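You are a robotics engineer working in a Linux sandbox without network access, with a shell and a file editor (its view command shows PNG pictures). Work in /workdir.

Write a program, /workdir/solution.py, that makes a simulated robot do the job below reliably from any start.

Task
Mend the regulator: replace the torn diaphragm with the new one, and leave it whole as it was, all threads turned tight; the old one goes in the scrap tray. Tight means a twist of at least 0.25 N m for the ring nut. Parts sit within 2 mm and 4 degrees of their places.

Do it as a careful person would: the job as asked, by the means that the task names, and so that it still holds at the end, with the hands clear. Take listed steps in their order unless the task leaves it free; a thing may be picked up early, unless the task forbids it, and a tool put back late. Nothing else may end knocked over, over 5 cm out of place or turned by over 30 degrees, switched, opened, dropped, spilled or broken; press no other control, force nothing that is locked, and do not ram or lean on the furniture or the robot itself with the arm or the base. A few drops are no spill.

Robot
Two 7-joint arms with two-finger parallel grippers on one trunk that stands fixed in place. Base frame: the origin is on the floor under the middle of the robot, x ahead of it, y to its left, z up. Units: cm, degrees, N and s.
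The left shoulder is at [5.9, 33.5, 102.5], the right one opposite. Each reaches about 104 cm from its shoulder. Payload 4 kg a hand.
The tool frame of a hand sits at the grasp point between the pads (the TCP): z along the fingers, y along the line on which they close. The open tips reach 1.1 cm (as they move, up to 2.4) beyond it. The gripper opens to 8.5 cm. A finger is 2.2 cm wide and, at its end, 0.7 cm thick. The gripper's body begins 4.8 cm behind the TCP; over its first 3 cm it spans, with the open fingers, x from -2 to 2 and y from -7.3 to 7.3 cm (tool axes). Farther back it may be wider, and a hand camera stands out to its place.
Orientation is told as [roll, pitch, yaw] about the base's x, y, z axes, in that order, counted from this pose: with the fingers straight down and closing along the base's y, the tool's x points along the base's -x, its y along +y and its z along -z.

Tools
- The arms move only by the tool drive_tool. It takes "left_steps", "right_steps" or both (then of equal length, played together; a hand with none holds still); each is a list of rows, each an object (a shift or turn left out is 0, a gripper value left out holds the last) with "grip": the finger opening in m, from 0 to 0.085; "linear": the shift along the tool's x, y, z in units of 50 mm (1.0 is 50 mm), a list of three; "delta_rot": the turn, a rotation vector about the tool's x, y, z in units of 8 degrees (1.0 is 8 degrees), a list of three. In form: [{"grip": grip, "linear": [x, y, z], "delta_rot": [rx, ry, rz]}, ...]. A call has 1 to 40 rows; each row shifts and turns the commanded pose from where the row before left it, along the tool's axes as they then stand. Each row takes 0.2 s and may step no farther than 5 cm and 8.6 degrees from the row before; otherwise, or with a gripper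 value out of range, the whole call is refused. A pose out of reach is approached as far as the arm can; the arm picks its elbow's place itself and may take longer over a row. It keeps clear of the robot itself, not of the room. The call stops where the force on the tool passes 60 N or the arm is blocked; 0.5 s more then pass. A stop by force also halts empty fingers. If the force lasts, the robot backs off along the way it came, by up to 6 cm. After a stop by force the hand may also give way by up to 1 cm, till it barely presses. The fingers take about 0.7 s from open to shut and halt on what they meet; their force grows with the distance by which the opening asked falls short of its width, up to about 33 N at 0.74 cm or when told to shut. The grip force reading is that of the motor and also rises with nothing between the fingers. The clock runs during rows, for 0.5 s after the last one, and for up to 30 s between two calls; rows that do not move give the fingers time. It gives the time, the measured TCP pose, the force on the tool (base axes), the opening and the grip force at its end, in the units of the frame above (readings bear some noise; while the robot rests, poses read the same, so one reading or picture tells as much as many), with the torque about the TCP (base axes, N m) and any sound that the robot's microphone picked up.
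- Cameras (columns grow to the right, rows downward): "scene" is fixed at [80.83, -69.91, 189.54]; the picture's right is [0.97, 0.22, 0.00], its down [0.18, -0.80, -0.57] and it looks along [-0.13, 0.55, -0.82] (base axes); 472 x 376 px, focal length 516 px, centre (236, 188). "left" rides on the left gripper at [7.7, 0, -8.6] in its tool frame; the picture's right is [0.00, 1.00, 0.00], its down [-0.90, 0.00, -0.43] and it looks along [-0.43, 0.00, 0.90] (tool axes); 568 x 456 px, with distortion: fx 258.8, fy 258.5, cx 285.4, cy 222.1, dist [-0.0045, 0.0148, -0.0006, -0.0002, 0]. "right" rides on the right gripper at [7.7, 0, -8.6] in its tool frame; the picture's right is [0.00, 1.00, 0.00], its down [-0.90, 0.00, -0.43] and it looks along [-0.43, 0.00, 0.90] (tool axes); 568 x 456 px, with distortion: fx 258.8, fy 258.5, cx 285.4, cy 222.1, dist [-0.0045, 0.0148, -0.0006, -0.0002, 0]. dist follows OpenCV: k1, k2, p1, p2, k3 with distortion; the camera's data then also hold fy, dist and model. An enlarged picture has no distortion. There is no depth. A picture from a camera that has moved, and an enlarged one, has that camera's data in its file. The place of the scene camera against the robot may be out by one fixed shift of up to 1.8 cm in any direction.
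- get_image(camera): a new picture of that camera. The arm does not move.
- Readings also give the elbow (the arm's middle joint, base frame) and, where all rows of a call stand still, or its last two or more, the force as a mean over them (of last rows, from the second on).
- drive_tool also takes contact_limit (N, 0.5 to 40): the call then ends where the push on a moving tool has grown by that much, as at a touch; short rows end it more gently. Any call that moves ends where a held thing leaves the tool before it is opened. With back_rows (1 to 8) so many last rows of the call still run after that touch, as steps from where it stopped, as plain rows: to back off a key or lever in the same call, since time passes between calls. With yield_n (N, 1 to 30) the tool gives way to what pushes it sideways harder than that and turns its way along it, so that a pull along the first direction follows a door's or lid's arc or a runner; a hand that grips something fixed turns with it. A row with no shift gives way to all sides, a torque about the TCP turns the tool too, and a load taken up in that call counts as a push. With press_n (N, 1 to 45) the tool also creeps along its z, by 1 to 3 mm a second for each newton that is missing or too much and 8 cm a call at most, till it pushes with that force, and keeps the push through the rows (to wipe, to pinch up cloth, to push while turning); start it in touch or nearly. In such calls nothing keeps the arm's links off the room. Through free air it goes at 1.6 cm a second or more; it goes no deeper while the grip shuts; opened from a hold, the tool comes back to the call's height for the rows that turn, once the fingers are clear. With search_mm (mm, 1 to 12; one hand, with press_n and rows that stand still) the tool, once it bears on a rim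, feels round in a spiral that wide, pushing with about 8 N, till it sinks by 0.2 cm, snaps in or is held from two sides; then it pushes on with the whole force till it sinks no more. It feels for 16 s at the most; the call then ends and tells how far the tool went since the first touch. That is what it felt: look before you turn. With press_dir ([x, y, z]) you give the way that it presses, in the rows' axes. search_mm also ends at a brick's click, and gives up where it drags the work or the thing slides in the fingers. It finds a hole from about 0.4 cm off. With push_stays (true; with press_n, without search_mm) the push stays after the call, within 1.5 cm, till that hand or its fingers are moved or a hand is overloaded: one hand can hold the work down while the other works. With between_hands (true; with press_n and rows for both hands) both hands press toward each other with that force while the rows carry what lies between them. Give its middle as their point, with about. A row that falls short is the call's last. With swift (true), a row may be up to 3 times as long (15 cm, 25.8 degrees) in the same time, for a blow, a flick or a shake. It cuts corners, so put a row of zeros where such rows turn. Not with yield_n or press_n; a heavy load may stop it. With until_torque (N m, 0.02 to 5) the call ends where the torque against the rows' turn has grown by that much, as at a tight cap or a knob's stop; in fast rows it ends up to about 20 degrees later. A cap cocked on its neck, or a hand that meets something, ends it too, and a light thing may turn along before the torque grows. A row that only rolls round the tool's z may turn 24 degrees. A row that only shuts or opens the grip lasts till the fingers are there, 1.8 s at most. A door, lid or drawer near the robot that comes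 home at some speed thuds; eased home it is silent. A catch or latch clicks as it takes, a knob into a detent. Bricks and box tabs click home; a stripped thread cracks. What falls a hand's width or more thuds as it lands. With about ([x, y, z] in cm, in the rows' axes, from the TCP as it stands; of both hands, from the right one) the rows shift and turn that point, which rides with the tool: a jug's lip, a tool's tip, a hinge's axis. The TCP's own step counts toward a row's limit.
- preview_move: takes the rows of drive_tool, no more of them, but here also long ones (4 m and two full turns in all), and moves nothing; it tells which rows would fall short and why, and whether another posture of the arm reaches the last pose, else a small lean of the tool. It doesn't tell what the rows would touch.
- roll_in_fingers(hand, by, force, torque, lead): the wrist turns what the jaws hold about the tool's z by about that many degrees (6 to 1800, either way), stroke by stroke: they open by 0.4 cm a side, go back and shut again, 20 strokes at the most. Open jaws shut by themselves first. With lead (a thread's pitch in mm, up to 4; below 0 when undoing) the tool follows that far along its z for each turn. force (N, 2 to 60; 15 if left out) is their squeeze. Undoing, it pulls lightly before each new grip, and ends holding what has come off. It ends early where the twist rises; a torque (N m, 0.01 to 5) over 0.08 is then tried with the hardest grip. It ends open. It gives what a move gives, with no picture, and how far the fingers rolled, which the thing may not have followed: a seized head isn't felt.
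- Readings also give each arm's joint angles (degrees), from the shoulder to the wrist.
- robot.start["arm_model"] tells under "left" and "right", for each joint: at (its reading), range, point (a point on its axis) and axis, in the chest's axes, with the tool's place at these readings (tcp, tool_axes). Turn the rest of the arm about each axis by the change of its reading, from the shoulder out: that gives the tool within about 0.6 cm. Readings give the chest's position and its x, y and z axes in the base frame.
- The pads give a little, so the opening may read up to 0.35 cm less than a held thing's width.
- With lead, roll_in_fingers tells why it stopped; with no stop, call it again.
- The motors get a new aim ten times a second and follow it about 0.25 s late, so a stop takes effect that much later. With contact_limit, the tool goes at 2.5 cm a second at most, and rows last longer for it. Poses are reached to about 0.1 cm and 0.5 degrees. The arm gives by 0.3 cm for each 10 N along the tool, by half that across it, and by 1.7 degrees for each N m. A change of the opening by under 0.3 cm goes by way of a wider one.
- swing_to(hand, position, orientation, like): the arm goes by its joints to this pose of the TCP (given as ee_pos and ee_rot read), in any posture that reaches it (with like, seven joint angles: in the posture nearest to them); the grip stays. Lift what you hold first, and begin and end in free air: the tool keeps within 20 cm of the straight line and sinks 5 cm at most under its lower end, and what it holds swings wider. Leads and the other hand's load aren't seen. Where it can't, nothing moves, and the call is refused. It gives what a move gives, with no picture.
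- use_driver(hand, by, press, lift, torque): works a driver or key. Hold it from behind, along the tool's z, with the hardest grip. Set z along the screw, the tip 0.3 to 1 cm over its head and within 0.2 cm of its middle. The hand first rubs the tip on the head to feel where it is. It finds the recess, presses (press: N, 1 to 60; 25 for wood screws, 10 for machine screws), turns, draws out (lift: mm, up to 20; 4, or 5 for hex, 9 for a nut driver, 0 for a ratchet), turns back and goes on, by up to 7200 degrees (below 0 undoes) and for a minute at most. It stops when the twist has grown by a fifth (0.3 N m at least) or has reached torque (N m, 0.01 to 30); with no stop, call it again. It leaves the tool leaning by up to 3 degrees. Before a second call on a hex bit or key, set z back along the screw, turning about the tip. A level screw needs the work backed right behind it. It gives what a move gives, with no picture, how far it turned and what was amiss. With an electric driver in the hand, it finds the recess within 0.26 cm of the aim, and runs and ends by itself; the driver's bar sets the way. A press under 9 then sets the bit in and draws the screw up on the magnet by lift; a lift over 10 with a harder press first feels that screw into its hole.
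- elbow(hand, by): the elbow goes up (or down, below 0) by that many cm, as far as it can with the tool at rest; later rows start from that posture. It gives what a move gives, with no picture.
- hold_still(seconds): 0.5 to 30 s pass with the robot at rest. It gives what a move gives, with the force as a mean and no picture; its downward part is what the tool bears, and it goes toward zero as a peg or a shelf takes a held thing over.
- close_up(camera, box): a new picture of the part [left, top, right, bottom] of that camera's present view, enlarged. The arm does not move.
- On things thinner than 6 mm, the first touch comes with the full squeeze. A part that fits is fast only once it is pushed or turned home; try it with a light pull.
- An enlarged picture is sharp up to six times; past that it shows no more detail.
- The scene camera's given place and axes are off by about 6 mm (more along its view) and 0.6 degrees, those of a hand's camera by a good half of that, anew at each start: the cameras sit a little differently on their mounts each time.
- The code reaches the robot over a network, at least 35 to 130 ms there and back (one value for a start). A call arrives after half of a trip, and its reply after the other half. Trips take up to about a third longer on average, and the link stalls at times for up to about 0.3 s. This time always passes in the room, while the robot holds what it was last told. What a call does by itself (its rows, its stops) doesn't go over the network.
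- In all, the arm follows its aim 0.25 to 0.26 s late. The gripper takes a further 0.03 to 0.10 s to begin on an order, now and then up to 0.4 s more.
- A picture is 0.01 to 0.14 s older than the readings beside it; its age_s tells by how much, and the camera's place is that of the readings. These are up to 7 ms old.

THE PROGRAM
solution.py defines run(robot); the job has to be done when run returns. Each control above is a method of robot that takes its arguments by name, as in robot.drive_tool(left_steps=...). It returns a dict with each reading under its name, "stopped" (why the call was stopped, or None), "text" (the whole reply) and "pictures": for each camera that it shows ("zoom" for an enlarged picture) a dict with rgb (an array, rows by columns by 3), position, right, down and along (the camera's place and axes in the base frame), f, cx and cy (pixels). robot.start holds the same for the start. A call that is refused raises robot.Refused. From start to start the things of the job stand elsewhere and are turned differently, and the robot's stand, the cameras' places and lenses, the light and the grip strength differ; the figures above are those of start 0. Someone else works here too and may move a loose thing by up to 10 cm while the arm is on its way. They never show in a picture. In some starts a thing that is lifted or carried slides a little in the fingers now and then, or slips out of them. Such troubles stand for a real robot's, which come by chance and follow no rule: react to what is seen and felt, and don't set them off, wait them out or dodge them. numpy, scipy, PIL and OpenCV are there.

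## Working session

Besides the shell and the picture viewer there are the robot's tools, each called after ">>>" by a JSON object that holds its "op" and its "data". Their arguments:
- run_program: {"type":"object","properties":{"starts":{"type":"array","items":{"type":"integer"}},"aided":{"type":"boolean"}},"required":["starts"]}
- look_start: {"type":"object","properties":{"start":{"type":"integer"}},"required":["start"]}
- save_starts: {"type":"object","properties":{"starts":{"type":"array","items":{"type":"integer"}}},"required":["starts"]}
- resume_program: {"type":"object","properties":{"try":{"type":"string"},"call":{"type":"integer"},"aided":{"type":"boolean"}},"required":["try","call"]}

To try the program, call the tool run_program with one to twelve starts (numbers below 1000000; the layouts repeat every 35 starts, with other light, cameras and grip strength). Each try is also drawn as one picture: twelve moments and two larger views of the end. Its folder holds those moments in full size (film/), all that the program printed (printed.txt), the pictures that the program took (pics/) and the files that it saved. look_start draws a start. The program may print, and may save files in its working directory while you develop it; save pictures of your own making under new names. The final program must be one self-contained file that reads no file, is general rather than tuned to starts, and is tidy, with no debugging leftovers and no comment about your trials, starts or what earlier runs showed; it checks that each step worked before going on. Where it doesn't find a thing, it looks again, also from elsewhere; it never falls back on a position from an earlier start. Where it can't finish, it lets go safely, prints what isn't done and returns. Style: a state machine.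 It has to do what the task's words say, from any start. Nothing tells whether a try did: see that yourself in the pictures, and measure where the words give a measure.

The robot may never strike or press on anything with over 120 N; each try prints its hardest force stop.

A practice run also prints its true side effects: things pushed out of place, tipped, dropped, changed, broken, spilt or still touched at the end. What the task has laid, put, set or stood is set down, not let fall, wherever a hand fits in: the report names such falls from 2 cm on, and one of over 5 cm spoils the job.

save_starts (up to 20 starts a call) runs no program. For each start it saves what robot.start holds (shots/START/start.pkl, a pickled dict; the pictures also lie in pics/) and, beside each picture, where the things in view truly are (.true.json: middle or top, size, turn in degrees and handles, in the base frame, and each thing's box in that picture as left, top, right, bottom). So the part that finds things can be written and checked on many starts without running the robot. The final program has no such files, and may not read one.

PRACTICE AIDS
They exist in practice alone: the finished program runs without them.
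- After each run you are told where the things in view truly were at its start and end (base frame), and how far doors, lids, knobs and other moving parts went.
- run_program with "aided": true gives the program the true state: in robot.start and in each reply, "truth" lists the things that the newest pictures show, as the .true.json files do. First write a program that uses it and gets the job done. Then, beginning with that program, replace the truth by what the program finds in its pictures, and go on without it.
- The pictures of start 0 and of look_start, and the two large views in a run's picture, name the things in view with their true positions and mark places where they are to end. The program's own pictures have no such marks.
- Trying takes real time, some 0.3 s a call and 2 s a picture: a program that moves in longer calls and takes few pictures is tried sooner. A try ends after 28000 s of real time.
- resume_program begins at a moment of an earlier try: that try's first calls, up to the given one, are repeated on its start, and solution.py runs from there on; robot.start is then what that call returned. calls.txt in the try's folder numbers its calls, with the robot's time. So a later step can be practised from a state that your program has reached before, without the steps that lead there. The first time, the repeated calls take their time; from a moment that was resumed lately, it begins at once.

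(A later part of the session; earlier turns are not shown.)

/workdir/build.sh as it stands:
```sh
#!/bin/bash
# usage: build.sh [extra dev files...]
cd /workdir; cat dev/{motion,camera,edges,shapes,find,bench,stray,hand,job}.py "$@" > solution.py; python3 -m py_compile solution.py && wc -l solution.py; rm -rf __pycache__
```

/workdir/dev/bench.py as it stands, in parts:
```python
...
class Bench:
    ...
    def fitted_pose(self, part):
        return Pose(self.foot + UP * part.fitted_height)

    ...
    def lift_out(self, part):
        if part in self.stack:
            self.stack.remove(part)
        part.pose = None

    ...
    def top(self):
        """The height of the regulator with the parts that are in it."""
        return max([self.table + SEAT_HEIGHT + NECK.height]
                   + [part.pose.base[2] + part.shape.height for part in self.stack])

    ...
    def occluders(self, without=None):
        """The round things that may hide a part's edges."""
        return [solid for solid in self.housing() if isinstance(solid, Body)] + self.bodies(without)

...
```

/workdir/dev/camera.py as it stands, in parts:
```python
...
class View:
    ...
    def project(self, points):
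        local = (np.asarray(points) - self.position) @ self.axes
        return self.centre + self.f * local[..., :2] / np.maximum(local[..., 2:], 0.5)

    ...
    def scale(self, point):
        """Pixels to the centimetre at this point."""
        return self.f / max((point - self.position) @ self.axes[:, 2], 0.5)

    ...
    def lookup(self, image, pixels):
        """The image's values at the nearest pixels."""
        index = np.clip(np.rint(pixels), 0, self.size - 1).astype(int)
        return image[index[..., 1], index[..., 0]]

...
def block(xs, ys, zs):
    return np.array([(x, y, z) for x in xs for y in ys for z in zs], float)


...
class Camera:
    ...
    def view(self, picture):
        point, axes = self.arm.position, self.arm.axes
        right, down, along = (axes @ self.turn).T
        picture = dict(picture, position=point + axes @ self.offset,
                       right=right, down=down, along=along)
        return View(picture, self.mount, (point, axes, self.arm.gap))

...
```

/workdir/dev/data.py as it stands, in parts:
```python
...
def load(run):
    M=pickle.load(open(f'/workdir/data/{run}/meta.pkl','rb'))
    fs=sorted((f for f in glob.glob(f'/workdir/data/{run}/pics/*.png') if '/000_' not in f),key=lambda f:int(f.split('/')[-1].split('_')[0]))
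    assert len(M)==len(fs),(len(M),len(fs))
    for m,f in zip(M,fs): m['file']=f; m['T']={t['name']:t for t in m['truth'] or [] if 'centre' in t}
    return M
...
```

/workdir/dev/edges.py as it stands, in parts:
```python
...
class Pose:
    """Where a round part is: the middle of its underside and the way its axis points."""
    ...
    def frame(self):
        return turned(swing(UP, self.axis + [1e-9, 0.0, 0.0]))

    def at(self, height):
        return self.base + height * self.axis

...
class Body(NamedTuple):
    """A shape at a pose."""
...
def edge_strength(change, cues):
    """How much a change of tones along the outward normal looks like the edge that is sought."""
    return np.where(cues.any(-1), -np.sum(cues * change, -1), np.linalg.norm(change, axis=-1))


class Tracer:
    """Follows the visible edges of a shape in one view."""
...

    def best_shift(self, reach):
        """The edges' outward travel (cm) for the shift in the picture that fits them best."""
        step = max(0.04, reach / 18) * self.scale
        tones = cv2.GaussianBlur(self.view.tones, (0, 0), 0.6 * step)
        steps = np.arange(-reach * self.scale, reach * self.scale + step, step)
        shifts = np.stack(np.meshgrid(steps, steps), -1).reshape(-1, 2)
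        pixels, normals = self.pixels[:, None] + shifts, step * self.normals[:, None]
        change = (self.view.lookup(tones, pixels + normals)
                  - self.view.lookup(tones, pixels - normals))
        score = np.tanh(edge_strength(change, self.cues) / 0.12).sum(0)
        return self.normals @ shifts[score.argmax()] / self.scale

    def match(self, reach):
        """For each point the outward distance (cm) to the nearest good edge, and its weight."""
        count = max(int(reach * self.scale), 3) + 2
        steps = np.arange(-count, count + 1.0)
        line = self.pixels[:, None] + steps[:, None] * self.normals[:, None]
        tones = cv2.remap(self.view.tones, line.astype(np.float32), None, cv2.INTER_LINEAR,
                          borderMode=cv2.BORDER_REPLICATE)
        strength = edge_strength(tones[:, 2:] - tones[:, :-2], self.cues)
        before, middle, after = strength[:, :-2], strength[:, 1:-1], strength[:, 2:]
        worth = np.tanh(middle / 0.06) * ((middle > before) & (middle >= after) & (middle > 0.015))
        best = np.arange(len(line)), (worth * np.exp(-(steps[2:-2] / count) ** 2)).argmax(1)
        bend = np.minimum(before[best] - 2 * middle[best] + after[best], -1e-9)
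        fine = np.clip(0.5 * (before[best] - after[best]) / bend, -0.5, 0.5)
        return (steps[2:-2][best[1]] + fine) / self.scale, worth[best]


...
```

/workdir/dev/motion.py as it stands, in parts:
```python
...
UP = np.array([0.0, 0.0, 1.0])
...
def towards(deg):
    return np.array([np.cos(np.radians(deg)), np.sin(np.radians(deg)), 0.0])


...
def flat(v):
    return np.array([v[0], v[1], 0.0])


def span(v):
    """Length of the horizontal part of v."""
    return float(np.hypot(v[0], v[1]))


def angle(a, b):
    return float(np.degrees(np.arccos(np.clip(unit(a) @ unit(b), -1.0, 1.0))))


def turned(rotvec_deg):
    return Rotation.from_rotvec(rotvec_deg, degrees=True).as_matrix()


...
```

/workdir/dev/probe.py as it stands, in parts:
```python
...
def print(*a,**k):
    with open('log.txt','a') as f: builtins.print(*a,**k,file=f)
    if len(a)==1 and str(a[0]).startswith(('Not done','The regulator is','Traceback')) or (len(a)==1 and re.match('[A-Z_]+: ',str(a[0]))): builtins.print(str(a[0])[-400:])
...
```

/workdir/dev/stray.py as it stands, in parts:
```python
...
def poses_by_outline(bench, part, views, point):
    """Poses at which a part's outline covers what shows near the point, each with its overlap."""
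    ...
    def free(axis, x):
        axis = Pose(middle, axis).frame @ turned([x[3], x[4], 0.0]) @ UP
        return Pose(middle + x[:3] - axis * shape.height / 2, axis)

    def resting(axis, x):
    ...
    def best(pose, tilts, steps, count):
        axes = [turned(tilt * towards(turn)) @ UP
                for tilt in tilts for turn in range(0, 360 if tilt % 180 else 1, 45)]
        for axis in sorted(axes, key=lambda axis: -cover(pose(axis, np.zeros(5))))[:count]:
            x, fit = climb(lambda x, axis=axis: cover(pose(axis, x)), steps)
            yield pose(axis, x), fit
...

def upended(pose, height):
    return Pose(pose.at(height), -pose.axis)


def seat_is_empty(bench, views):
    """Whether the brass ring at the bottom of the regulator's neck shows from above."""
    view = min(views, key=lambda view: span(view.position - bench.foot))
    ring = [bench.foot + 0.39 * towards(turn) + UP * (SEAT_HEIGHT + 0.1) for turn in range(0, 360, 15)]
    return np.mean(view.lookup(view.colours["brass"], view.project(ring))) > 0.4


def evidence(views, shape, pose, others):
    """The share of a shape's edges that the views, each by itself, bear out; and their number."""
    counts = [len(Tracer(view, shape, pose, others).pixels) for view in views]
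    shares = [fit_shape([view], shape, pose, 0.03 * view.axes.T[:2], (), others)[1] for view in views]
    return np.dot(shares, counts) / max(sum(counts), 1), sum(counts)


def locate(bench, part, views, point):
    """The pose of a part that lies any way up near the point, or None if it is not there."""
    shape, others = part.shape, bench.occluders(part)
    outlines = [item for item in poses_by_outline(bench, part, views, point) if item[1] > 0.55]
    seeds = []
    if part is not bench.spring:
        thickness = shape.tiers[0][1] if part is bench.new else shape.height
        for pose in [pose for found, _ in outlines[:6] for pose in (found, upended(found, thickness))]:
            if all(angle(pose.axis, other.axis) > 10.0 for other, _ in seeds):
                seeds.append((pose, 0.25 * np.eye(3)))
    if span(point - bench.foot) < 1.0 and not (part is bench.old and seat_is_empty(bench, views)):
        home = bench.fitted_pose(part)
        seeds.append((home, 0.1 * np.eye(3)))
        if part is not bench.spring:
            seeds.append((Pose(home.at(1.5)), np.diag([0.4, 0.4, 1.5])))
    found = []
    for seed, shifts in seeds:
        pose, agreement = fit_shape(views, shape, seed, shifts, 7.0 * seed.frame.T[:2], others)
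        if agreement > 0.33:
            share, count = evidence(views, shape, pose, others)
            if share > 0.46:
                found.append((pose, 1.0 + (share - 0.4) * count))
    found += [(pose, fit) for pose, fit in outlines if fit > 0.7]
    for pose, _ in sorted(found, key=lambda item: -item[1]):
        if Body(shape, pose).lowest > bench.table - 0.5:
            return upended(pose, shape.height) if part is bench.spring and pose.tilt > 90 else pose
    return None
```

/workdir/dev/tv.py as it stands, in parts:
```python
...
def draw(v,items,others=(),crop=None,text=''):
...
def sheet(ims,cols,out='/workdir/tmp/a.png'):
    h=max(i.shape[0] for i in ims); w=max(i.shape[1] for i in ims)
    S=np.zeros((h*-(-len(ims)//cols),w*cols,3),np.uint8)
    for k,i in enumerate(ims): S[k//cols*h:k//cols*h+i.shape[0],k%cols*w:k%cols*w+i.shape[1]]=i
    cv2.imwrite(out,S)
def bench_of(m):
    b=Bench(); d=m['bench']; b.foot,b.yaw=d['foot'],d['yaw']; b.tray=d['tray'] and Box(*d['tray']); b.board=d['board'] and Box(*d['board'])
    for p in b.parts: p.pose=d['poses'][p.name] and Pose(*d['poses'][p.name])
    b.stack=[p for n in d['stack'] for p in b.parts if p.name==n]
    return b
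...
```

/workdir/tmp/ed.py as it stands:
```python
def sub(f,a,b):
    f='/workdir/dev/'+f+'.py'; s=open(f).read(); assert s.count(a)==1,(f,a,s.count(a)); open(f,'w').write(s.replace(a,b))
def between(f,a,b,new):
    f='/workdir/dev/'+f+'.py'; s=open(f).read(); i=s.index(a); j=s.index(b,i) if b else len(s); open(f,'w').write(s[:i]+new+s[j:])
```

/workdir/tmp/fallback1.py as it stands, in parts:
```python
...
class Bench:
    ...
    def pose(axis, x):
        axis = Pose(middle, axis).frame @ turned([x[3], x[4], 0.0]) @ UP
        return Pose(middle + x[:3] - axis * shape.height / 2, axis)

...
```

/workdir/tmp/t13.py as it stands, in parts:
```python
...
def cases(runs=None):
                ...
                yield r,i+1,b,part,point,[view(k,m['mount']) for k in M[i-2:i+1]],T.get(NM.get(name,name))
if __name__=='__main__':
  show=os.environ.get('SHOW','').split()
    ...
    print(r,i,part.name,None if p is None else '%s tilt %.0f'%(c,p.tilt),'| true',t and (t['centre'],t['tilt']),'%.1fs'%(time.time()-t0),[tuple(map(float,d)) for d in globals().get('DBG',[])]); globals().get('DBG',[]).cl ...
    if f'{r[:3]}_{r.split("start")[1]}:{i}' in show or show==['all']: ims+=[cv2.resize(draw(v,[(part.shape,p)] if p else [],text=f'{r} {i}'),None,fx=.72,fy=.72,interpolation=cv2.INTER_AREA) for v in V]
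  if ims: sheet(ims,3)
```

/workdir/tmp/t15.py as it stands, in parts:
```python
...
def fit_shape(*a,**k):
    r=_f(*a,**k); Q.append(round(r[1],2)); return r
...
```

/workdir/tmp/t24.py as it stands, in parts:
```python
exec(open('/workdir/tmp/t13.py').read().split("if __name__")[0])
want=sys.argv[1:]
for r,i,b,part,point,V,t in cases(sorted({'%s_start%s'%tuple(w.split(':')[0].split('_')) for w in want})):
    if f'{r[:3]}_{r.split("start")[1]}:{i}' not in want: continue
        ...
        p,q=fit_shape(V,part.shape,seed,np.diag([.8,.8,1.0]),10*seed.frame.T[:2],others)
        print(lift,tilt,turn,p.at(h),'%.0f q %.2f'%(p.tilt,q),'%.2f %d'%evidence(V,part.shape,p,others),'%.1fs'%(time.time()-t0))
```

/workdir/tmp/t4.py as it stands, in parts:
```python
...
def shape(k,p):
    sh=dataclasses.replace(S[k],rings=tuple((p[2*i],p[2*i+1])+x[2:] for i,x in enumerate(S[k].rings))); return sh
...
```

```bash
cd /workdir && export OMP_NUM_THREADS=1 && cat > tmp/t25.py <<'E'
exec(open('/workdir/tmp/t13.py').read().split("if __name__")[0])
def scores(tr,reach,step_cm):
    step = step_cm * tr.scale
    tones = cv2.GaussianBlur(tr.view.tones, (0, 0), 0.6 * step)
    n=int(reach/step_cm); steps = np.arange(-n,n+1)*step
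    shifts = np.stack(np.meshgrid(steps, steps), -1).reshape(-1, 2)
    pixels, normals = tr.pixels[:, None] + shifts, step * tr.normals[:, None]
    change = (tr.view.lookup(tones, pixels + normals) - tr.view.lookup(tones, pixels - normals))
    return np.tanh(edge_strength(change, tr.cues) / 0.12).sum(0).reshape(len(steps),-1),step,n
def poses_by_edges(shape,views,middle,others,S=0.12):
    g=np.arange(-2,2.01,S); grid=middle+np.stack(np.meshgrid(g,g,g),-1).reshape(-1,3); found=[]
    for tilt,count in((0,1),(15,6),(30,10),(45,14)):
        for turn in np.arange(count)*360/count:
            axis=turned(tilt*towards(turn))@UP; pose=Pose(middle-axis*shape.height/2,axis); tot=0; N=0
            for v in views:
                tr=Tracer(v,shape,pose,())
                m,step,n=scores(tr,2.6,S)
                ix=np.rint((v.project(grid)-v.project(middle))/step).astype(int).clip(-n,n)+n
                tot=tot+m[ix[:,1],ix[:,0]]; N+=len(tr.pixels)
            found.append((tot.max()/N,Pose(pose.base+grid[tot.argmax()]-middle,axis)))
    return sorted(found,key=lambda x:-x[0])
want=sys.argv[1:]
for r,i,b,part,point,V,t in cases(sorted({'%s_start%s'%tuple(w.split(':')[0].split('_')) for w in want})):
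    if f'{r[:3]}_{r.split("start")[1]}:{i}' not in want: continue
    h=part.shape.height/2; p=locate(b,part,V,point)
    print(r,i,part.name,t['centre'],t['tilt'],'now',p and (p.at(h),p.tilt))
    others=b.occluders(part); home=b.fitted_pose(part); t0=time.time()
    F=poses_by_edges(part.shape,V,home.at(h+1.2),others); print('%.1fs'%(time.time()-t0))
    for s,seed in F[:3]:
        p,q=fit_shape(V,part.shape,seed,.2*np.eye(3),7*seed.frame.T[:2],others)
        print('  %.2f'%s,seed.at(h),round(seed.tilt),'->',p.at(h),'%.0f q %.2f'%(p.tilt,q),'%.2f %d'%evidence(V,part.shape,p,others))
E
python3 tmp/t25.py 035_14:50 035_14:38 035_14:21 033_1:21 033_1:47
```

```text
033_start1 21 spring [46.6, 45.4, 82.0] 20 now None
2.9s
  0.46 [46.71 45.   81.47] 0 -> [46.69 44.96 81.66] 3 q 0.48 0.47 294
  0.45 [46.35 45.24 81.59] 15 -> [46.47 45.15 82.02] 14 q 0.56 0.59 282
  0.44 [47.79 45.84 82.07] 45 -> [47.63 45.8  81.96] 44 q 0.38 0.36 245
033_start1 47 spring [47.8, 45.3, 82.1] 38 now None
2.7s
  0.41 [46.59 43.8  81.11] 15 -> [46.43 43.85 81.34] 15 q 0.25 0.26 223
  0.40 [47.79 45.12 82.19] 30 -> [47.92 45.08 82.24] 30 q 0.50 0.51 243
  0.40 [46.59 43.92 80.99] 30 -> [46.46 43.91 80.97] 39 q 0.28 0.32 209
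035_start14 21 ring nut [47.1, 44.4, 83.3] 47 now (array([47.08, 44.31, 83.18]), 48.02183614577387)
7.0s
  0.75 [47.18 44.25 82.88] 45 -> [47.08 44.31 83.18] 48 q 0.66 0.74 584
  0.70 [46.94 44.25 82.76] 45 -> [47.09 44.22 82.8 ] 44 q 0.37 0.38 547
  0.68 [47.06 44.25 82.88] 15 -> [47.09 44.21 82.67] 14 q 0.33 0.35 507
035_start14 38 bonnet [46.5, 44.7, 84.4] 32 now (array([46.55, 44.67, 83.91]), 35.71290658914429)
18.9s
  0.79 [46.46 44.73 84.17] 30 -> [46.52 44.69 84.17] 32 q 0.57 0.63 832
  0.73 [46.58 44.73 83.93] 45 -> [46.52 44.85 83.93] 39 q 0.38 0.41 788
  0.65 [46.46 44.49 83.93] 45 -> [46.51 44.62 83.7 ] 41 q 0.37 0.35 786
035_start14 50 torn diaphragm [48.3, 44.7, 81.5] 0 now None
5.5s
  0.76 [48.26 44.73 81.37] 0 -> [48.29 44.7  81.44] 0 q 0.74 0.94 473
  0.75 [48.38 44.73 81.49] 15 -> [48.29 44.7  81.44] 0 q 0.75 0.93 473
  0.71 [48.5  44.61 81.25] 15 -> [48.29 44.7  81.44] 0 q 0.73 0.93 473
```

```bash
cd /workdir/tmp && cat > e.py <<'E'
from ed import *
between('edges','    def best_shift(self, reach):','    def match(self, reach):','''    def fits(self, shifts, step):
        """How well the edges fit at each of these shifts in the picture, `step` pixels apart."""
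        tones = cv2.GaussianBlur(self.view.tones, (0, 0), 0.6 * step)
        pixels, normals = self.pixels[:, None] + shifts, step * self.normals[:, None]
        change = (self.view.lookup(tones, pixels + normals)
                  - self.view.lookup(tones, pixels - normals))
        return np.tanh(edge_strength(change, self.cues) / 0.12).sum(0)

    def best_shift(self, reach):
        """The edges' outward travel (cm) for the shift in the picture that fits them best."""
        step = max(0.04, reach / 18) * self.scale
        steps = np.arange(-reach * self.scale, reach * self.scale + step, step)
        shifts = np.stack(np.meshgrid(steps, steps), -1).reshape(-1, 2)
        return self.normals @ shifts[self.fits(shifts, step).argmax()] / self.scale

''')
sub('stray','def upended(pose, height):','''def poses_by_edges(shape, views, middle):
    """Poses near a point, upright or cocked, the one at which a shape's edges fit best first."""
    moves = block(*[np.arange(-2.0, 2.0, 0.12)] * 3)
    grids = []
    for view in views:
        step = 0.12 * view.scale(middle)
        cells = np.rint((view.project(middle + moves) - view.project(middle)) / step)
        cells, index = np.unique(cells, axis=0, return_inverse=True)
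        grids.append((step * cells, step, index.ravel()))
    found = []
    for tilt, count in ((0, 1), (15, 6), (30, 10), (45, 14)):
        for turn in np.linspace(0.0, 360.0, count, endpoint=False):
            pose = centred(shape, middle, turned(tilt * towards(turn)) @ UP)
            tracers = [Tracer(view, shape, pose, ()) for view in views]
            fits = sum(tracer.fits(shifts, step)[index]
                       for tracer, (shifts, step, index) in zip(tracers, grids))
            found.append((fits.max() / (1 + sum(len(tracer.pixels) for tracer in tracers)),
                          Pose(pose.base + moves[fits.argmax()], pose.axis)))
    return [pose for _, pose in sorted(found, key=lambda item: -item[0])]


def centred(shape, middle, axis):
    return Pose(middle - axis * shape.height / 2, axis)


def upended(pose, height):''')
sub('stray','''        axis = Pose(middle, axis).frame @ turned([x[3], x[4], 0.0]) @ UP
        return Pose(middle + x[:3] - axis * shape.height / 2, axis)
''','''        frame = Pose(middle, axis).frame @ turned([x[3], x[4], 0.0])
        return centred(shape, middle + x[:3], frame @ UP)
''')
between('stray','def locate(bench, part, views, point):',None,'''def locate(bench, part, views, point):
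    """The pose of a part that lies any way up near the point, or None if it is not there."""
    shape, others, home = part.shape, bench.occluders(part), bench.fitted_pose(part)

    def borne_out(seeds, play, least=0.46):
        for seed in seeds:
            pose, agreement = fit_shape(views, shape, seed, play * np.eye(3),
                                        7.0 * seed.frame.T[:2], others)
            if agreement > 0.33:
                share, count = evidence(views, shape, pose, others)
                if share > least:
                    yield pose, 1.0 + (share - 0.4) * count

    outlines = [item for item in poses_by_outline(bench, part, views, point) if item[1] > 0.55]
    seeds = []
    if part is not bench.spring:
        thickness = shape.tiers[0][1] if part is bench.new else shape.height
        for found, _ in outlines[:6]:
            for pose in (found, upended(found, thickness)):
                if all(angle(pose.axis, other.axis) > 10.0 for other in seeds):
                    seeds.append(pose)
    found = list(borne_out(seeds, 0.25))
    if span(point - bench.foot) < 1.0 and not (part is bench.old and seat_is_empty(bench, views)):
        found += borne_out([home], 0.1)
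        if not found:
            perched = poses_by_edges(shape, views, home.at(shape.height / 2 + 1.2))
            found += borne_out(perched[:4], 0.2, least=0.5)
    found += [(pose, fit) for pose, fit in outlines if fit > 0.7]
    for pose, _ in sorted(found, key=lambda item: -item[1]):
        if Body(shape, pose).lowest > bench.table - 0.5:
            return upended(pose, shape.height) if part is bench.spring and pose.tilt > 90 else pose
    return None
''')
E
python3 e.py; cd ..; cat tmp/t15.py; export OMP_NUM_THREADS=1; (python3 tmp/t13.py > tmp/t13.out 2>&1 &) ; timeout 560 python3 tmp/t15.py 029_start2 029_start5
```

```text
exec(open('/workdir/dev/off.py').read()); ims=[]
_f=fit_shape; Q=[]
def fit_shape(*a,**k):
    r=_f(*a,**k); Q.append(round(r[1],2)); return r
for r in sys.argv[1:]:
    M=load(r)
    for i,m in enumerate(M):
        if 'stage' not in m: continue
        V=[view(k,m['mount']) for k in M[i-2:i+1]]
        b=bench_of(m); tests=[(p,True) for p in b.stack[-1:]]
        nxt={():['new diaphragm','torn diaphragm'],('torn diaphragm',):['spring'],('new diaphragm',):['spring']}.get(m['stage']) or {2:['bonnet'],3:['ring nut'],4:[]}[len(m['stage'])]
        tests+=[(p,False) for p in b.parts if p.name in nxt]
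        for p,there in tests:
            b=bench_of(m); part=[x for x in b.parts if x.name==p.name][0]; b.lift_out(part)
            pose=locate(b,part,V,flat(b.foot)+UP*b.top()); part.pose=pose
            print(r,i+1,part.name,'present' if there else 'ABSENT','->',pose and ('%s tilt %.1f'%(pose.base-b.fitted_pose(part).base,pose.tilt),b.sits_right(part)))
029_start2 16 ring nut present -> ('[-0.03  0.   -0.45] tilt 0.8', True)
029_start2 20 bonnet present -> ('[-0.03  0.03  0.1 ] tilt 0.1', True)
029_start2 20 ring nut ABSENT -> ('[ 8.92  3.93 -6.01] tilt 0.8', False)
029_start2 24 spring present -> ('[-0.01 -0.01  0.19] tilt 0.3', True)
029_start2 24 bonnet ABSENT -> ('[12.78 -4.01 -5.95] tilt 0.3', False)
029_start2 28 torn diaphragm present -> ('[0.05 0.02 0.09] tilt 0.3', True)
029_start2 28 spring ABSENT -> ('[ 4.04  6.88 -6.1 ] tilt 0.0', False)
029_start2 33 new diaphragm ABSENT -> None
029_start2 33 torn diaphragm ABSENT -> None
029_start2 46 new diaphragm present -> ('[-0.07 -0.    0.12] tilt 0.4', True)
029_start2 46 spring ABSENT -> ('[ 4.07  6.82 -6.1 ] tilt 0.0', False)
029_start2 51 spring present -> ('[-0.03  0.11  0.19] tilt 0.1', True)
029_start2 51 bonnet ABSENT -> ('[12.77 -4.03 -5.88] tilt 0.3', False)
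029_start2 58 bonnet present -> ('[-0.05 -0.    0.08] tilt 0.2', True)
029_start2 58 ring nut ABSENT -> ('[ 8.92  3.94 -6.02] tilt 0.8', False)
029_start2 65 ring nut present -> ('[-0.02  0.01  0.13] tilt 1.0', True)
029_start5 16 ring nut present -> ('[ 0.  -0.  -0.7] tilt 0.5', True)
029_start5 20 bonnet present -> ('[ 0.04 -0.03 -0.1 ] tilt 0.5', True)
029_start5 20 ring nut ABSENT -> ('[ 8.14  6.96 -6.43] tilt 1.2', False)
029_start5 24 spring present -> ('[-0.1   0.05 -0.07] tilt 2.4', True)
029_start5 24 bonnet ABSENT -> None
029_start5 28 torn diaphragm present -> ('[ 0.04 -0.01 -0.09] tilt 0.4', True)
029_start5 28 spring ABSENT -> ('[ 2.16  7.93 -6.32] tilt 9.0', False)
029_start5 33 new diaphragm ABSENT -> None
029_start5 33 torn diaphragm ABSENT -> None
029_start5 59 new diaphragm present -> ('[ 0.06 -0.    0.57] tilt 177.3', np.False_)
029_start5 59 spring ABSENT -> ('[ 2.17  7.93 -6.35] tilt 6.0', False)
029_start5 64 spring present -> ('[-0.02 -0.   -0.05] tilt 1.4', True)
029_start5 64 bonnet ABSENT -> None
029_start5 78 bonnet present -> ('[ 0.04  0.   -0.08] tilt 1.0', True)
029_start5 78 ring nut ABSENT -> ('[ 8.07  6.89 -6.28] tilt 1.9', False)
029_start5 85 ring nut present -> ('[-0.   -0.02 -0.03] tilt 0.3', True)
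```

```bash
cd /workdir && export OMP_NUM_THREADS=1 && cat > tmp/t26.py <<'E'
exec(open('/workdir/dev/off.py').read()); ims=[]
_e=evidence
def evidence(v,s,p,o):
    r=_e(v,s,p,o); print('   ev',p.base,round(p.tilt),r); ims.extend(cv2.resize(draw(x,[(s,p)],o),None,fx=.72,fy=.72,interpolation=cv2.INTER_AREA) for x in v); return r
M=load('029_start5'); i=58; m=M[i]
V=[view(k,m['mount']) for k in M[i-2:i+1]]
b=bench_of(m); part=b.new; b.lift_out(part); print(b.fitted_pose(part))
print([(p.base,round(p.tilt),f) for p,f in poses_by_outline(b,part,V,flat(b.foot)+UP*b.top())])
print(locate(b,part,V,flat(b.foot)+UP*b.top()))
sheet(ims[:9],3)
E
python3 tmp/t26.py; cat tmp/t13.out
```

```text
Pose(base=array([64.35,  4.96, 79.5 ]), axis=array([0., 0., 1.]))
[(array([64.38,  4.92, 79.97]), 7, np.float64(0.9379664320182245)), (array([64.37,  4.98, 79.82]), 10, np.float64(0.9293870712076687)), (array([64.43,  4.89, 80.05]), 14, np.float64(0.9204847836828473))]
   ev [64.44  4.94 79.58] 2 (np.float64(0.6176046176046176), 477)
   ev [64.41  4.96 80.07] 177 (np.float64(0.7604146035518584), 306)
   ev [64.44  4.94 79.58] 3 (np.float64(0.6071632769745977), 477)
   ev [64.42  4.96 80.04] 176 (np.float64(0.735176207210573), 304)
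   ev [64.44  4.94 79.56] 2 (np.float64(0.610062893081761), 477)
Pose(base=array([64.41,  4.96, 80.07]), axis=array([ 0.03, -0.04, -1.  ]))
```

View /workdir/tmp/a.png

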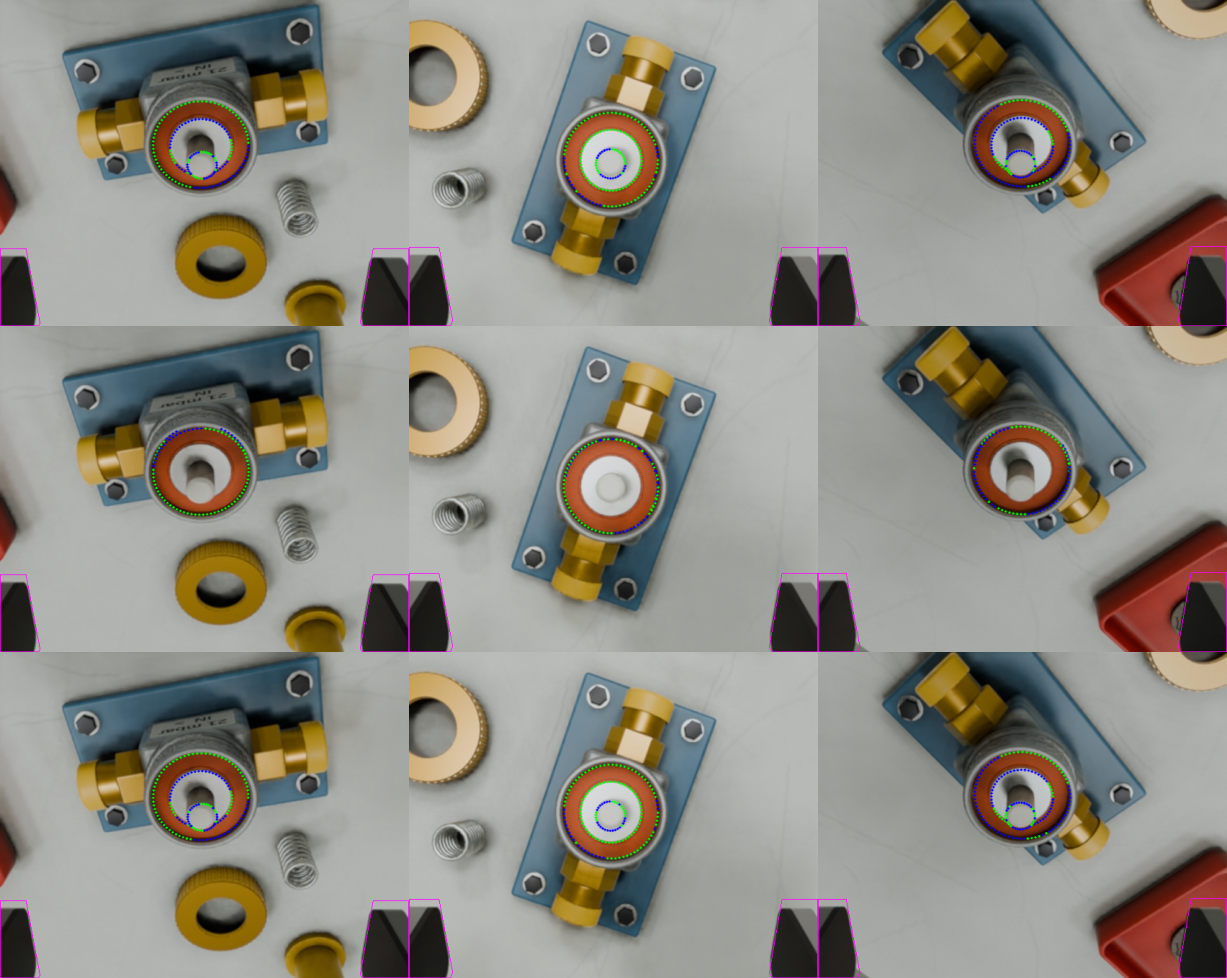

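```bash
cd /workdir/tmp && cat > e.py <<'E'
from ed import *
sub('stray','yield pose, 1.0 + (share - 0.4) * count','yield pose, 1.0 + (share - 0.25) * count')
E
python3 e.py; cd ..; export OMP_NUM_THREADS=1; timeout 570 python3 tmp/t13.py > tmp/t13b.out 2>&1; cut -c1-130 tmp/t13b.out; echo; diff <(sed 's/ [0-9.]*s \[.*//' tmp/t13.out) <(sed 's/ [0-9.]*s \[.*//' tmp/t13b.out)
```

```text
025_start1 33 ring nut [52.43 30.91 74.74] tilt 1 | true ([52.4, 30.9, 74.8], 0) 4.9s []
026_start6 18 ring nut [68.48  9.33 75.14] tilt 169 | true ([68.5, 9.3, 75.2], 171) 5.0s []
026_start6 24 ring nut [70.82 11.14 76.67] tilt 91 | true ([70.7, 11.3, 76.9], 90) 2.5s []
028_start17 37 new diaphragm [ 70.41 -21.15  75.03] tilt 0 | true ([70.4, -21.1, 75.1], 0) 2.8s []
028_start2 24 new diaphragm [ 67.39 -20.6   75.14] tilt 0 | true ([67.4, -20.6, 75.1], 0) 3.2s []
029_start2 39 new diaphragm [ 62.79 -13.28  75.09] tilt 0 | true ([62.8, -13.3, 75.1], 0) 3.5s []
029_start5 71 bonnet [73.18 19.66 76.25] tilt 1 | true ([73.1, 19.6, 76.4], 0) 5.0s []
030_start15 47 spring [68.89 57.23 75.72] tilt 0 | true ([69.0, 57.3, 75.7], 0) 1.0s []
031_start0 19 bonnet [ 65.12 -10.83  76.12] tilt 100 | true ([65.2, -10.7, 75.8], 100) 7.3s []
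032_start0 19 bonnet [ 65.51 -10.47  76.14] tilt 100 | true ([65.9, -10.1, 75.7], 100) 7.2s []
032_start0 24 bonnet [65.1  -9.79 76.04] tilt 100 | true ([65.5, -10.1, 75.8], 100) 5.0s []
032_start0 30 spring [66.85 -0.29 74.89] tilt 90 | true ([67.0, -0.1, 75.0], 90) 1.6s []
032_start0 45 spring [55.46 10.13 74.89] tilt 90 | true ([55.5, 10.1, 75.0], 90) 1.3s []
032_start0 51 torn diaphragm [ 59.29 -14.26  75.8 ] tilt 129 | true None 4.5s []
032_start0 56 torn diaphragm [ 57.24 -13.27  75.81] tilt 129 | true None 4.2s []
032_start0 62 torn diaphragm [ 72.95 -19.56  75.28] tilt 1 | true None 5.0s []
032_start15 19 bonnet [46.17 52.83 76.08] tilt 100 | true ([46.4, 53.1, 75.8], 100) 4.0s []
032_start15 25 bonnet [56.48 33.21 76.41] tilt 1 | true ([56.5, 33.2, 76.4], 0) 5.0s []
032_start15 30 spring [45.73 52.79 74.93] tilt 90 | true ([45.8, 52.9, 75.0], 90) 1.7s []
032_start15 35 spring [63.13 56.74 74.93] tilt 90 | true ([63.2, 56.8, 75.0], 90) 1.2s []
032_start15 40 spring [63.09 56.66 74.93] tilt 90 | true ([63.2, 56.8, 75.0], 90) 1.1s []
032_start15 47 spring None | true ([63.2, 56.8, 75.0], 90) 1.5s []
032_start15 58 spring [63.09 56.82 74.94] tilt 90 | true ([63.2, 56.8, 75.0], 90) 1.2s []
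032_start15 63 spring [63.03 56.57 74.94] tilt 90 | true ([63.2, 56.8, 75.0], 90) 1.3s []
032_start15 70 spring None | true None 1.2s []
032_start15 81 spring [63.07 56.79 74.93] tilt 90 | true ([63.2, 56.8, 75.0], 90) 1.5s []
032_start15 86 spring [63.01 56.72 74.93] tilt 90 | true ([63.2, 56.8, 75.0], 90) 1.2s []
033_start1 17 bonnet [47.01 43.95 82.2 ] tilt 0 | true ([47.0, 44.0, 82.3], 0) 6.4s []
033_start1 21 spring [46.44 45.18 82.01] tilt 14 | true ([46.6, 45.4, 82.0], 20) 5.2s []
033_start1 26 spring None | true ([47.8, 45.3, 82.1], 38) 1.6s []
033_start1 41 spring None | true ([47.8, 45.3, 82.1], 38) 1.4s []
033_start1 44 spring None | true ([47.8, 45.3, 82.1], 38) 0.5s []
033_start1 47 spring [47.89 45.1  82.22] tilt 30 | true ([47.8, 45.3, 82.1], 38) 4.7s []
033_start1 64 spring None | true ([47.8, 45.3, 82.1], 38) 1.3s []
033_start1 67 spring None | true ([47.8, 45.3, 82.1], 38) 0.7s []
033_start1 70 spring None | true ([47.8, 45.3, 82.1], 38) 4.8s []
033_start1 87 spring None | true ([47.8, 45.3, 82.1], 38) 1.3s []
033_start1 90 spring None | true ([47.8, 45.3, 82.1], 38) 1.0s []
033_start17 17 bonnet None | true ([62.3, -9.0, 75.8], 100) 14.3s []
033_start17 20 bonnet [62.47 -9.26 76.06] tilt 100 | true ([62.3, -9.0, 75.8], 100) 5.5s []
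034_start39 42 bonnet [60.67 -4.75 76.27] tilt 0 | true ([60.7, -4.8, 76.4], 0) 3.7s []
034_start40 29 new diaphragm None | true ([71.0, -20.5, 75.1], 0) 0.3s []
034_start40 32 new diaphragm [ 70.93 -20.55  75.16] tilt 0 | true ([71.0, -20.5, 75.1], 0) 2.6s []
034_start42 42 bonnet [52.11 -2.69 76.39] tilt 1 | true ([52.1, -2.6, 76.4], 0) 4.8s []
034_start42 45 spring [60.76  1.42 81.85] tilt 0 | true ([60.8, 1.5, 81.8], 0) 1.2s []
034_start43 34 new diaphragm [ 73.14 -25.75  75.09] tilt 0 | true ([73.1, -25.8, 75.1], 0) 2.8s []
035_start0 28 new diaphragm [64.05  6.05 75.01] tilt 0 | true ([64.0, 6.0, 75.1], 0) 2.6s []
035_start0 33 new diaphragm [64.04  6.03 75.05] tilt 0 | true ([64.0, 6.0, 75.1], 0) 3.1s []
035_start0 39 ring nut [70.23 -5.08 74.73] tilt 1 | true ([70.2, -5.1, 74.8], 0) 5.5s []
035_start12 28 new diaphragm [84.24 -7.55 74.99] tilt 4 | true ([84.3, -7.6, 75.1], 0) 2.3s []
035_start12 34 new diaphragm [59.84 16.63 75.34] tilt 129 | true ([59.2, 16.9, 75.1], 130) 2.1s []
035_start12 39 new diaphragm [59.9  16.69 75.37] tilt 128 | true ([59.3, 17.0, 75.1], 129) 2.3s []
035_start12 44 new diaphragm [56.88 15.37 74.84] tilt 0 | true ([56.8, 15.4, 75.1], 0) 2.5s []
035_start12 48 bonnet [73.06  0.14 76.08] tilt 100 | true ([73.6, 0.3, 75.8], 100) 15.6s []
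035_start12 51 bonnet [73.31 -0.   76.07] tilt 100 | true ([73.6, 0.3, 75.8], 100) 6.5s []
035_start12 56 bonnet [50.01 -3.4  76.19] tilt 100 | true ([50.4, -3.1, 75.7], 100) 5.1s []
035_start12 61 bonnet [50.28 -3.08 76.38] tilt 0 | true ([50.3, -3.1, 76.4], 0) 6.0s []
035_start12 64 spring [64.26  4.9  81.84] tilt 1 | true ([64.2, 4.9, 81.8], 0) 1.4s []
035_start14 18 new diaphragm [65.47 31.26 74.87] tilt 1 | true ([65.5, 31.2, 75.1], 0) 2.3s []
035_start14 21 ring nut [47.08 44.31 83.18] tilt 48 | true ([47.1, 44.4, 83.3], 47) 2.7s []
035_start14 26 ring nut None | true ([47.1, 44.4, 83.3], 47) 0.3s []
035_start14 29 ring nut [47.38 53.23 74.62] tilt 0 | true ([47.4, 53.2, 74.8], 0) 3.4s []
035_start14 32 ring nut [47.44 53.2  74.68] tilt 1 | true ([47.4, 53.2, 74.8], 0) 3.6s []
035_start14 35 bonnet [47.02 43.93 82.14] tilt 0 | true ([47.0, 43.9, 82.3], 0) 2.8s []
035_start14 38 bonnet [46.92 44.29 83.6 ] tilt 36 | true ([46.5, 44.7, 84.4], 32) 4.3s []
035_start14 43 bonnet [40.07 54.97 76.16] tilt 0 | true ([40.1, 55.0, 76.4], 0) 4.4s []
035_start14 46 spring [47.1  43.88 81.83] tilt 2 | true ([47.1, 43.9, 81.8], 0) 1.1s []
035_start14 50 torn diaphragm [48.3  44.69 81.44] tilt 0 | true ([48.3, 44.7, 81.5], 0) 6.0s []
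035_start17 28 new diaphragm [ 75.74 -22.91  75.04] tilt 2 | true ([75.7, -22.9, 75.1], 0) 2.3s []
035_start18 28 new diaphragm [61.78 -5.58 74.97] tilt 0 | true ([61.8, -5.6, 75.1], 0) 2.0s []
035_start18 34 new diaphragm [55.36 -0.03 74.93] tilt 1 | true ([55.3, 0.0, 75.1], 0) 2.3s []
035_start18 41 ring nut [58.42 16.   74.71] tilt 1 | true ([58.4, 16.0, 74.8], 0) 3.2s []
035_start18 46 bonnet [52.35  5.95 76.19] tilt 0 | true ([52.4, 5.9, 76.4], 0) 4.0s []
035_start18 51 spring [55.31 10.98 75.72] tilt 0 | true ([55.4, 11.0, 75.7], 0) 0.8s []
035_start3 18 new diaphragm [59.14 16.6  74.93] tilt 0 | true ([59.1, 16.6, 75.1], 0) 2.1s []
035_start3 34 ring nut [63.35 -7.03 74.82] tilt 0 | true ([63.3, -7.0, 74.8], 0) 2.6s []
035_start3 39 bonnet [57.02 -0.35 76.05] tilt 100 | true ([57.3, -0.7, 75.8], 100) 3.7s []
```

```bash
cd /workdir && ./build.sh dev/probe.py
```

```text
2200 solution.py
```

>>> {"op": "run_program", "data": {"starts": [45,46,47,48,49,50,51,52,53,54], "aided": true}}

```text
start 45: the program ran to its end; ended at 516 s after 314 calls; force stops 0; side effects: none; picture: runs/036_start45/film.png
truly, at the start (base frame, cm): diaphragm middle [56.7, -1.3, 75.1], turned 156.0 degrees; bonnet middle [64.3, 5.0, 82.3], turned -45.0 degrees; ring nut middle [64.3, 5.0, 80.2], turned -45.0 degrees; scrap tray top [75.5, -20.5, 74.4], turned -82.0 degrees; scrap tray middle [75.5, -20.5, 75.2], turned -82.0 degrees
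truly, at the end (base frame, cm): bonnet middle [64.3, 5.0, 82.3], turned -49.0 degrees; ring nut middle [64.3, 5.0, 80.2], turned -20.0 degrees; torn diaphragm middle [75.5, -20.5, 75.5], turned -46.0 degrees; scrap tray top [75.6, -20.6, 74.4], turned -82.0 degrees
truly, parts that move: brown kit box inner wall turns from 90 (shut) to 0 (open) degrees: 0 at the start, 0 to 0 on the way, 0 at the end; brown kit box wall top turns from 90 (shut) to 0 (open) degrees: -0 at the start, -0 to -0 on the way, -0 at the end; brown kit box front wall turns from 90 (shut) to 0 (open) degrees: -0 at the start, -0 to -0 on the way, -0 at the end
FIT: the bonnet is not in the fingers
The regulator is mended.

start 46: the program ran to its end; ended at 508 s after 283 calls; force stops 0; side effects: none; picture: runs/036_start46/film.png
truly, at the start (base frame, cm): diaphragm middle [57.6, -10.3, 75.1], turned 19.0 degrees; bonnet middle [60.8, 1.4, 82.3], turned -45.0 degrees; ring nut middle [60.8, 1.4, 80.2], turned -45.0 degrees; scrap tray top [76.1, -17.0, 74.4], turned -84.0 degrees; scrap tray middle [76.1, -17.0, 75.2], turned -84.0 degrees
truly, at the end (base frame, cm): bonnet middle [60.8, 1.5, 82.3], turned -45.0 degrees; ring nut middle [60.8, 1.4, 80.2], turned -24.0 degrees; torn diaphragm middle [75.9, -17.0, 75.5], turned -45.0 degrees; scrap tray top [76.1, -17.0, 74.4], turned -84.0 degrees
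truly, parts that move: brown kit box inner wall turns from 90 (shut) to 0 (open) degrees: 0 at the start, 0 to 0 on the way, 0 at the end; brown kit box wall top turns from 90 (shut) to 0 (open) degrees: -0 at the start, -0 to -0 on the way, -0 at the end; brown kit box front wall turns from 90 (shut) to 0 (open) degrees: -0 at the start, -0 to -0 on the way, -0 at the end; brown kit box right front ear turns from 90 (shut) to 0 (open) degrees: -0 at the start, -0 to -0 on the way, -0 at the end; brown kit box left front ear turns from 90 (shut) to 0 (open) degrees: -0 at the start, -0 to -0 on the way, -0 at the end
The regulator is mended.

start 47: the program ran to its end; ended at 512 s after 299 calls; force stops 0; side effects: none; picture: runs/036_start47/film.png
truly, at the start (base frame, cm): diaphragm middle [84.3, -7.6, 75.1], turned 163.0 degrees; bonnet middle [64.3, 4.9, 82.3], turned -45.0 degrees; ring nut middle [64.3, 4.9, 80.2], turned -45.0 degrees; scrap tray top [61.2, -6.6, 74.4], turned 152.0 degrees; scrap tray middle [61.2, -6.6, 75.2], turned 152.0 degrees
truly, at the end (base frame, cm): bonnet middle [64.3, 4.9, 82.3], turned -102.0 degrees; ring nut middle [64.3, 4.9, 80.2], turned 46.0 degrees; torn diaphragm middle [61.2, -6.5, 75.5], turned -45.0 degrees; scrap tray top [61.2, -6.6, 74.4], turned 152.0 degrees
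truly, parts that move: brown kit box inner wall turns from 90 (shut) to 0 (open) degrees: 0 at the start, 0 to 0 on the way, 0 at the end; brown kit box wall top turns from 90 (shut) to 0 (open) degrees: -0 at the start, -0 to -0 on the way, -0 at the end; brown kit box front wall turns from 90 (shut) to 0 (open) degrees: -0 at the start, -0 to -0 on the way, -0 at the end; brown kit box right front ear turns from 90 (shut) to 0 (open) degrees: -0 at the start, -0 to -0 on the way, -0 at the end; brown kit box left front ear turns from 90 (shut) to 0 (open) degrees: -0 at the start, -0 to -0 on the way, -0 at the end
LAY_ASIDE: the ring nut is not in the fingers
The regulator is mended.

start 48: the program ran to its end; ended at 509 s after 300 calls; force stops 0; side effects: none; picture: runs/036_start48/film.png
truly, at the start (base frame, cm): diaphragm middle [67.9, 16.2, 75.1], turned -125.0 degrees; bonnet middle [64.3, 5.0, 82.3], turned -45.0 degrees; ring nut middle [64.3, 5.0, 80.2], turned -45.0 degrees; scrap tray top [73.4, -14.8, 74.4], turned 131.0 degrees
truly, at the end (base frame, cm): bonnet middle [64.3, 5.0, 82.3], turned -60.0 degrees; ring nut middle [64.3, 5.0, 80.2], turned -20.0 degrees; torn diaphragm middle [73.3, -14.9, 75.5], turned -45.0 degrees; scrap tray top [73.5, -14.8, 74.4], turned 131.0 degrees
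LAY_ASIDE: the bonnet is not in the fingers
The regulator is mended.

start 49: the program ran to its end; ended at 430 s after 251 calls; force stops 0; side effects: none; picture: runs/036_start49/film.png
truly, at the start (base frame, cm): diaphragm middle [65.5, 31.2, 75.1], turned -144.0 degrees; bonnet middle [47.0, 44.0, 82.3], turned 0.0 degrees; ring nut middle [47.0, 44.0, 80.2], turned 0.0 degrees; scrap tray top [61.9, 48.2, 74.4], turned 143.0 degrees; regulator leaflet middle [51.2, 71.2, 87.3], turned -1.0 degrees; scrap tray middle [61.9, 48.2, 75.2], turned 143.0 degrees
truly, at the end (base frame, cm): bonnet middle [47.0, 44.0, 82.3], turned -75.0 degrees; ring nut middle [47.0, 44.0, 80.2], turned 22.0 degrees; torn diaphragm middle [61.7, 48.0, 75.5], turned 0.0 degrees; scrap tray top [61.9, 48.2, 74.4], turned 143.0 degrees
truly, parts that move: brown kit box inner wall turns from 90 (shut) to 0 (open) degrees: 0 at the start, 0 to 0 on the way, 0 at the end
The regulator is mended.

start 50: the program ran to its end; ended at 432 s after 254 calls; force stops 0; side effects: none; picture: runs/036_start50/film.png
truly, at the start (base frame, cm): diaphragm middle [67.1, 33.1, 75.1], turned 69.0 degrees; bonnet middle [52.0, 44.0, 82.3], turned 0.0 degrees; ring nut middle [52.0, 44.0, 80.2], turned 0.0 degrees; scrap tray top [66.5, 46.6, 74.4], turned 137.0 degrees; scrap tray middle [66.5, 46.6, 75.2], turned 137.0 degrees
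truly, at the end (base frame, cm): bonnet middle [52.0, 44.0, 82.3], turned -1.0 degrees; ring nut middle [52.0, 44.0, 80.2], turned 25.0 degrees; torn diaphragm middle [66.3, 46.4, 75.5], turned 0.0 degrees; scrap tray top [66.5, 46.7, 74.4], turned 137.0 degrees
The regulator is mended.

start 51: the program ran to its end; ended at 699 s after 395 calls; force stops 0; side effects: none; picture: runs/036_start51/film.png
truly, at the start (base frame, cm): diaphragm middle [62.6, -14.0, 75.1], turned -176.0 degrees; bonnet middle [60.8, 1.4, 82.3], turned -45.0 degrees; ring nut middle [60.8, 1.4, 80.2], turned -45.0 degrees; scrap tray top [73.9, -20.9, 74.4], turned 172.0 degrees
truly, at the end (base frame, cm): diaphragm middle [60.8, 1.4, 80.7], turned -176.0 degrees; spring middle [60.9, 1.4, 81.8], turned -60.0 degrees; bonnet middle [68.0, 18.2, 75.8], turned 64.0 degrees; ring nut middle [67.8, 9.3, 74.8], turned -5.0 degrees; torn diaphragm middle [74.0, -20.9, 75.5], turned -45.0 degrees; scrap tray top [74.0, -20.9, 74.4], turned 172.0 degrees
truly, parts that move: brown kit box inner wall turns from 90 (shut) to 0 (open) degrees: 0 at the start, 0 to 0 on the way, 0 at the end; brown kit box right front ear turns from 90 (shut) to 0 (open) degrees: -0 at the start, -0 to -0 on the way, -0 at the end; brown kit box front wall turns from 90 (shut) to 0 (open) degrees: -0 at the start, -0 to -0 on the way, -0 at the end
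LAY_ASIDE: the ring nut is not in the fingers
FIT: the bonnet is not in the fingers
LAY_ASIDE: there is no way to move the bonnet
LAY_ASIDE: there is no way to move the bonnet
LAY_ASIDE: there is no way to move the bonnet
LAY_ASIDE: there is no way to move the bonnet
LAY_ASIDE: there is no way to move the bonnet
LAY_ASIDE: there is no way to move the bonnet
LAY_ASIDE: there is no way to move the bonnet
LAY_ASIDE: there is no way to move the bonnet
LAY_ASIDE: there is no way to move the bonnet
Not done: the bonnet is not in its place; the ring nut is not in its place; the ring nut is not tightened

start 52: the program ran to its end; ended at 506 s after 283 calls; force stops 0; side effects: none; picture: runs/036_start52/film.png
truly, at the start (base frame, cm): diaphragm middle [75.7, -22.9, 75.1], turned -90.0 degrees; bonnet middle [64.3, 5.0, 82.3], turned -45.0 degrees; ring nut middle [64.3, 5.0, 80.2], turned -45.0 degrees; scrap tray top [83.1, -13.8, 74.4], turned -69.0 degrees
truly, at the end (base frame, cm): bonnet middle [64.3, 4.9, 82.3], turned -43.0 degrees; ring nut middle [64.3, 5.0, 80.2], turned -33.0 degrees; torn diaphragm middle [83.2, -13.8, 75.5], turned -45.0 degrees; scrap tray top [83.1, -13.8, 74.4], turned -69.0 degrees
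truly, parts that move: brown kit box inner wall turns from 90 (shut) to 0 (open) degrees: 0 at the start, 0 to 0 on the way, 0 at the end; brown kit box right front ear turns from 90 (shut) to 0 (open) degrees: -0 at the start, -0 to -0 on the way, -0 at the end; brown kit box wall top turns from 90 (shut) to 0 (open) degrees: -0 at the start, -0 to -0 on the way, -0 at the end; brown kit box front wall turns from 90 (shut) to 0 (open) degrees: -0 at the start, -0 to -0 on the way, -0 at the end; brown kit box left front ear turns from 90 (shut) to 0 (open) degrees: -0 at the start, -0 to -0 on the way, -0 at the end
The regulator is mended.

start 53: the program ran to its end; ended at 562 s after 314 calls; force stops 0; side effects: none; picture: runs/036_start53/film.png
truly, at the start (base frame, cm): diaphragm middle [61.8, -5.6, 75.1], turned -25.0 degrees; bonnet middle [64.3, 5.0, 82.3], turned -45.0 degrees; ring nut middle [64.3, 5.0, 80.2], turned -45.0 degrees; scrap tray top [74.2, -20.6, 74.4], turned -56.0 degrees
truly, at the end (base frame, cm): bonnet middle [64.4, 4.9, 82.3], turned -43.0 degrees; ring nut middle [64.3, 5.0, 80.2], turned 100.0 degrees; torn diaphragm middle [74.1, -20.5, 75.5], turned -45.0 degrees; scrap tray top [74.2, -20.6, 74.4], turned -56.0 degrees
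truly, parts that move: brown kit box inner wall turns from 90 (shut) to 0 (open) degrees: 0 at the start, 0 to 0 on the way, 0 at the end; brown kit box wall top turns from 90 (shut) to 0 (open) degrees: -0 at the start, -0 to -0 on the way, -0 at the end; brown kit box right front ear turns from 90 (shut) to 0 (open) degrees: -0 at the start, -0 to -0 on the way, -0 at the end; brown kit box front wall turns from 90 (shut) to 0 (open) degrees: -0 at the start, -0 to -0 on the way, -0 at the end
FIT: the bonnet is not in the fingers
The regulator is mended.

start 54: the program ran to its end; ended at 509 s after 302 calls; force stops 0; side effects: none; picture: runs/036_start54/film.png
truly, at the start (base frame, cm): diaphragm middle [71.8, -10.2, 75.1], turned -136.0 degrees; bonnet middle [64.3, 5.0, 82.3], turned -45.0 degrees; ring nut middle [64.3, 5.0, 80.2], turned -45.0 degrees; scrap tray top [87.6, -5.1, 74.4], turned -37.0 degrees
truly, at the end (base frame, cm): bonnet middle [64.3, 5.0, 82.3], turned -44.0 degrees; ring nut middle [64.3, 5.0, 80.2], turned -23.0 degrees; torn diaphragm middle [87.6, -5.0, 75.5], turned -45.0 degrees; scrap tray top [87.7, -5.1, 74.4], turned -37.0 degrees
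truly, parts that move: brown kit box inner wall turns from 90 (shut) to 0 (open) degrees: 0 at the start, 0 to 0 on the way, 0 at the end; brown kit box wall top turns from 90 (shut) to 0 (open) degrees: -0 at the start, -0 to -0 on the way, -0 at the end
FIT: the ring nut is not in the fingers
The regulator is mended.
```

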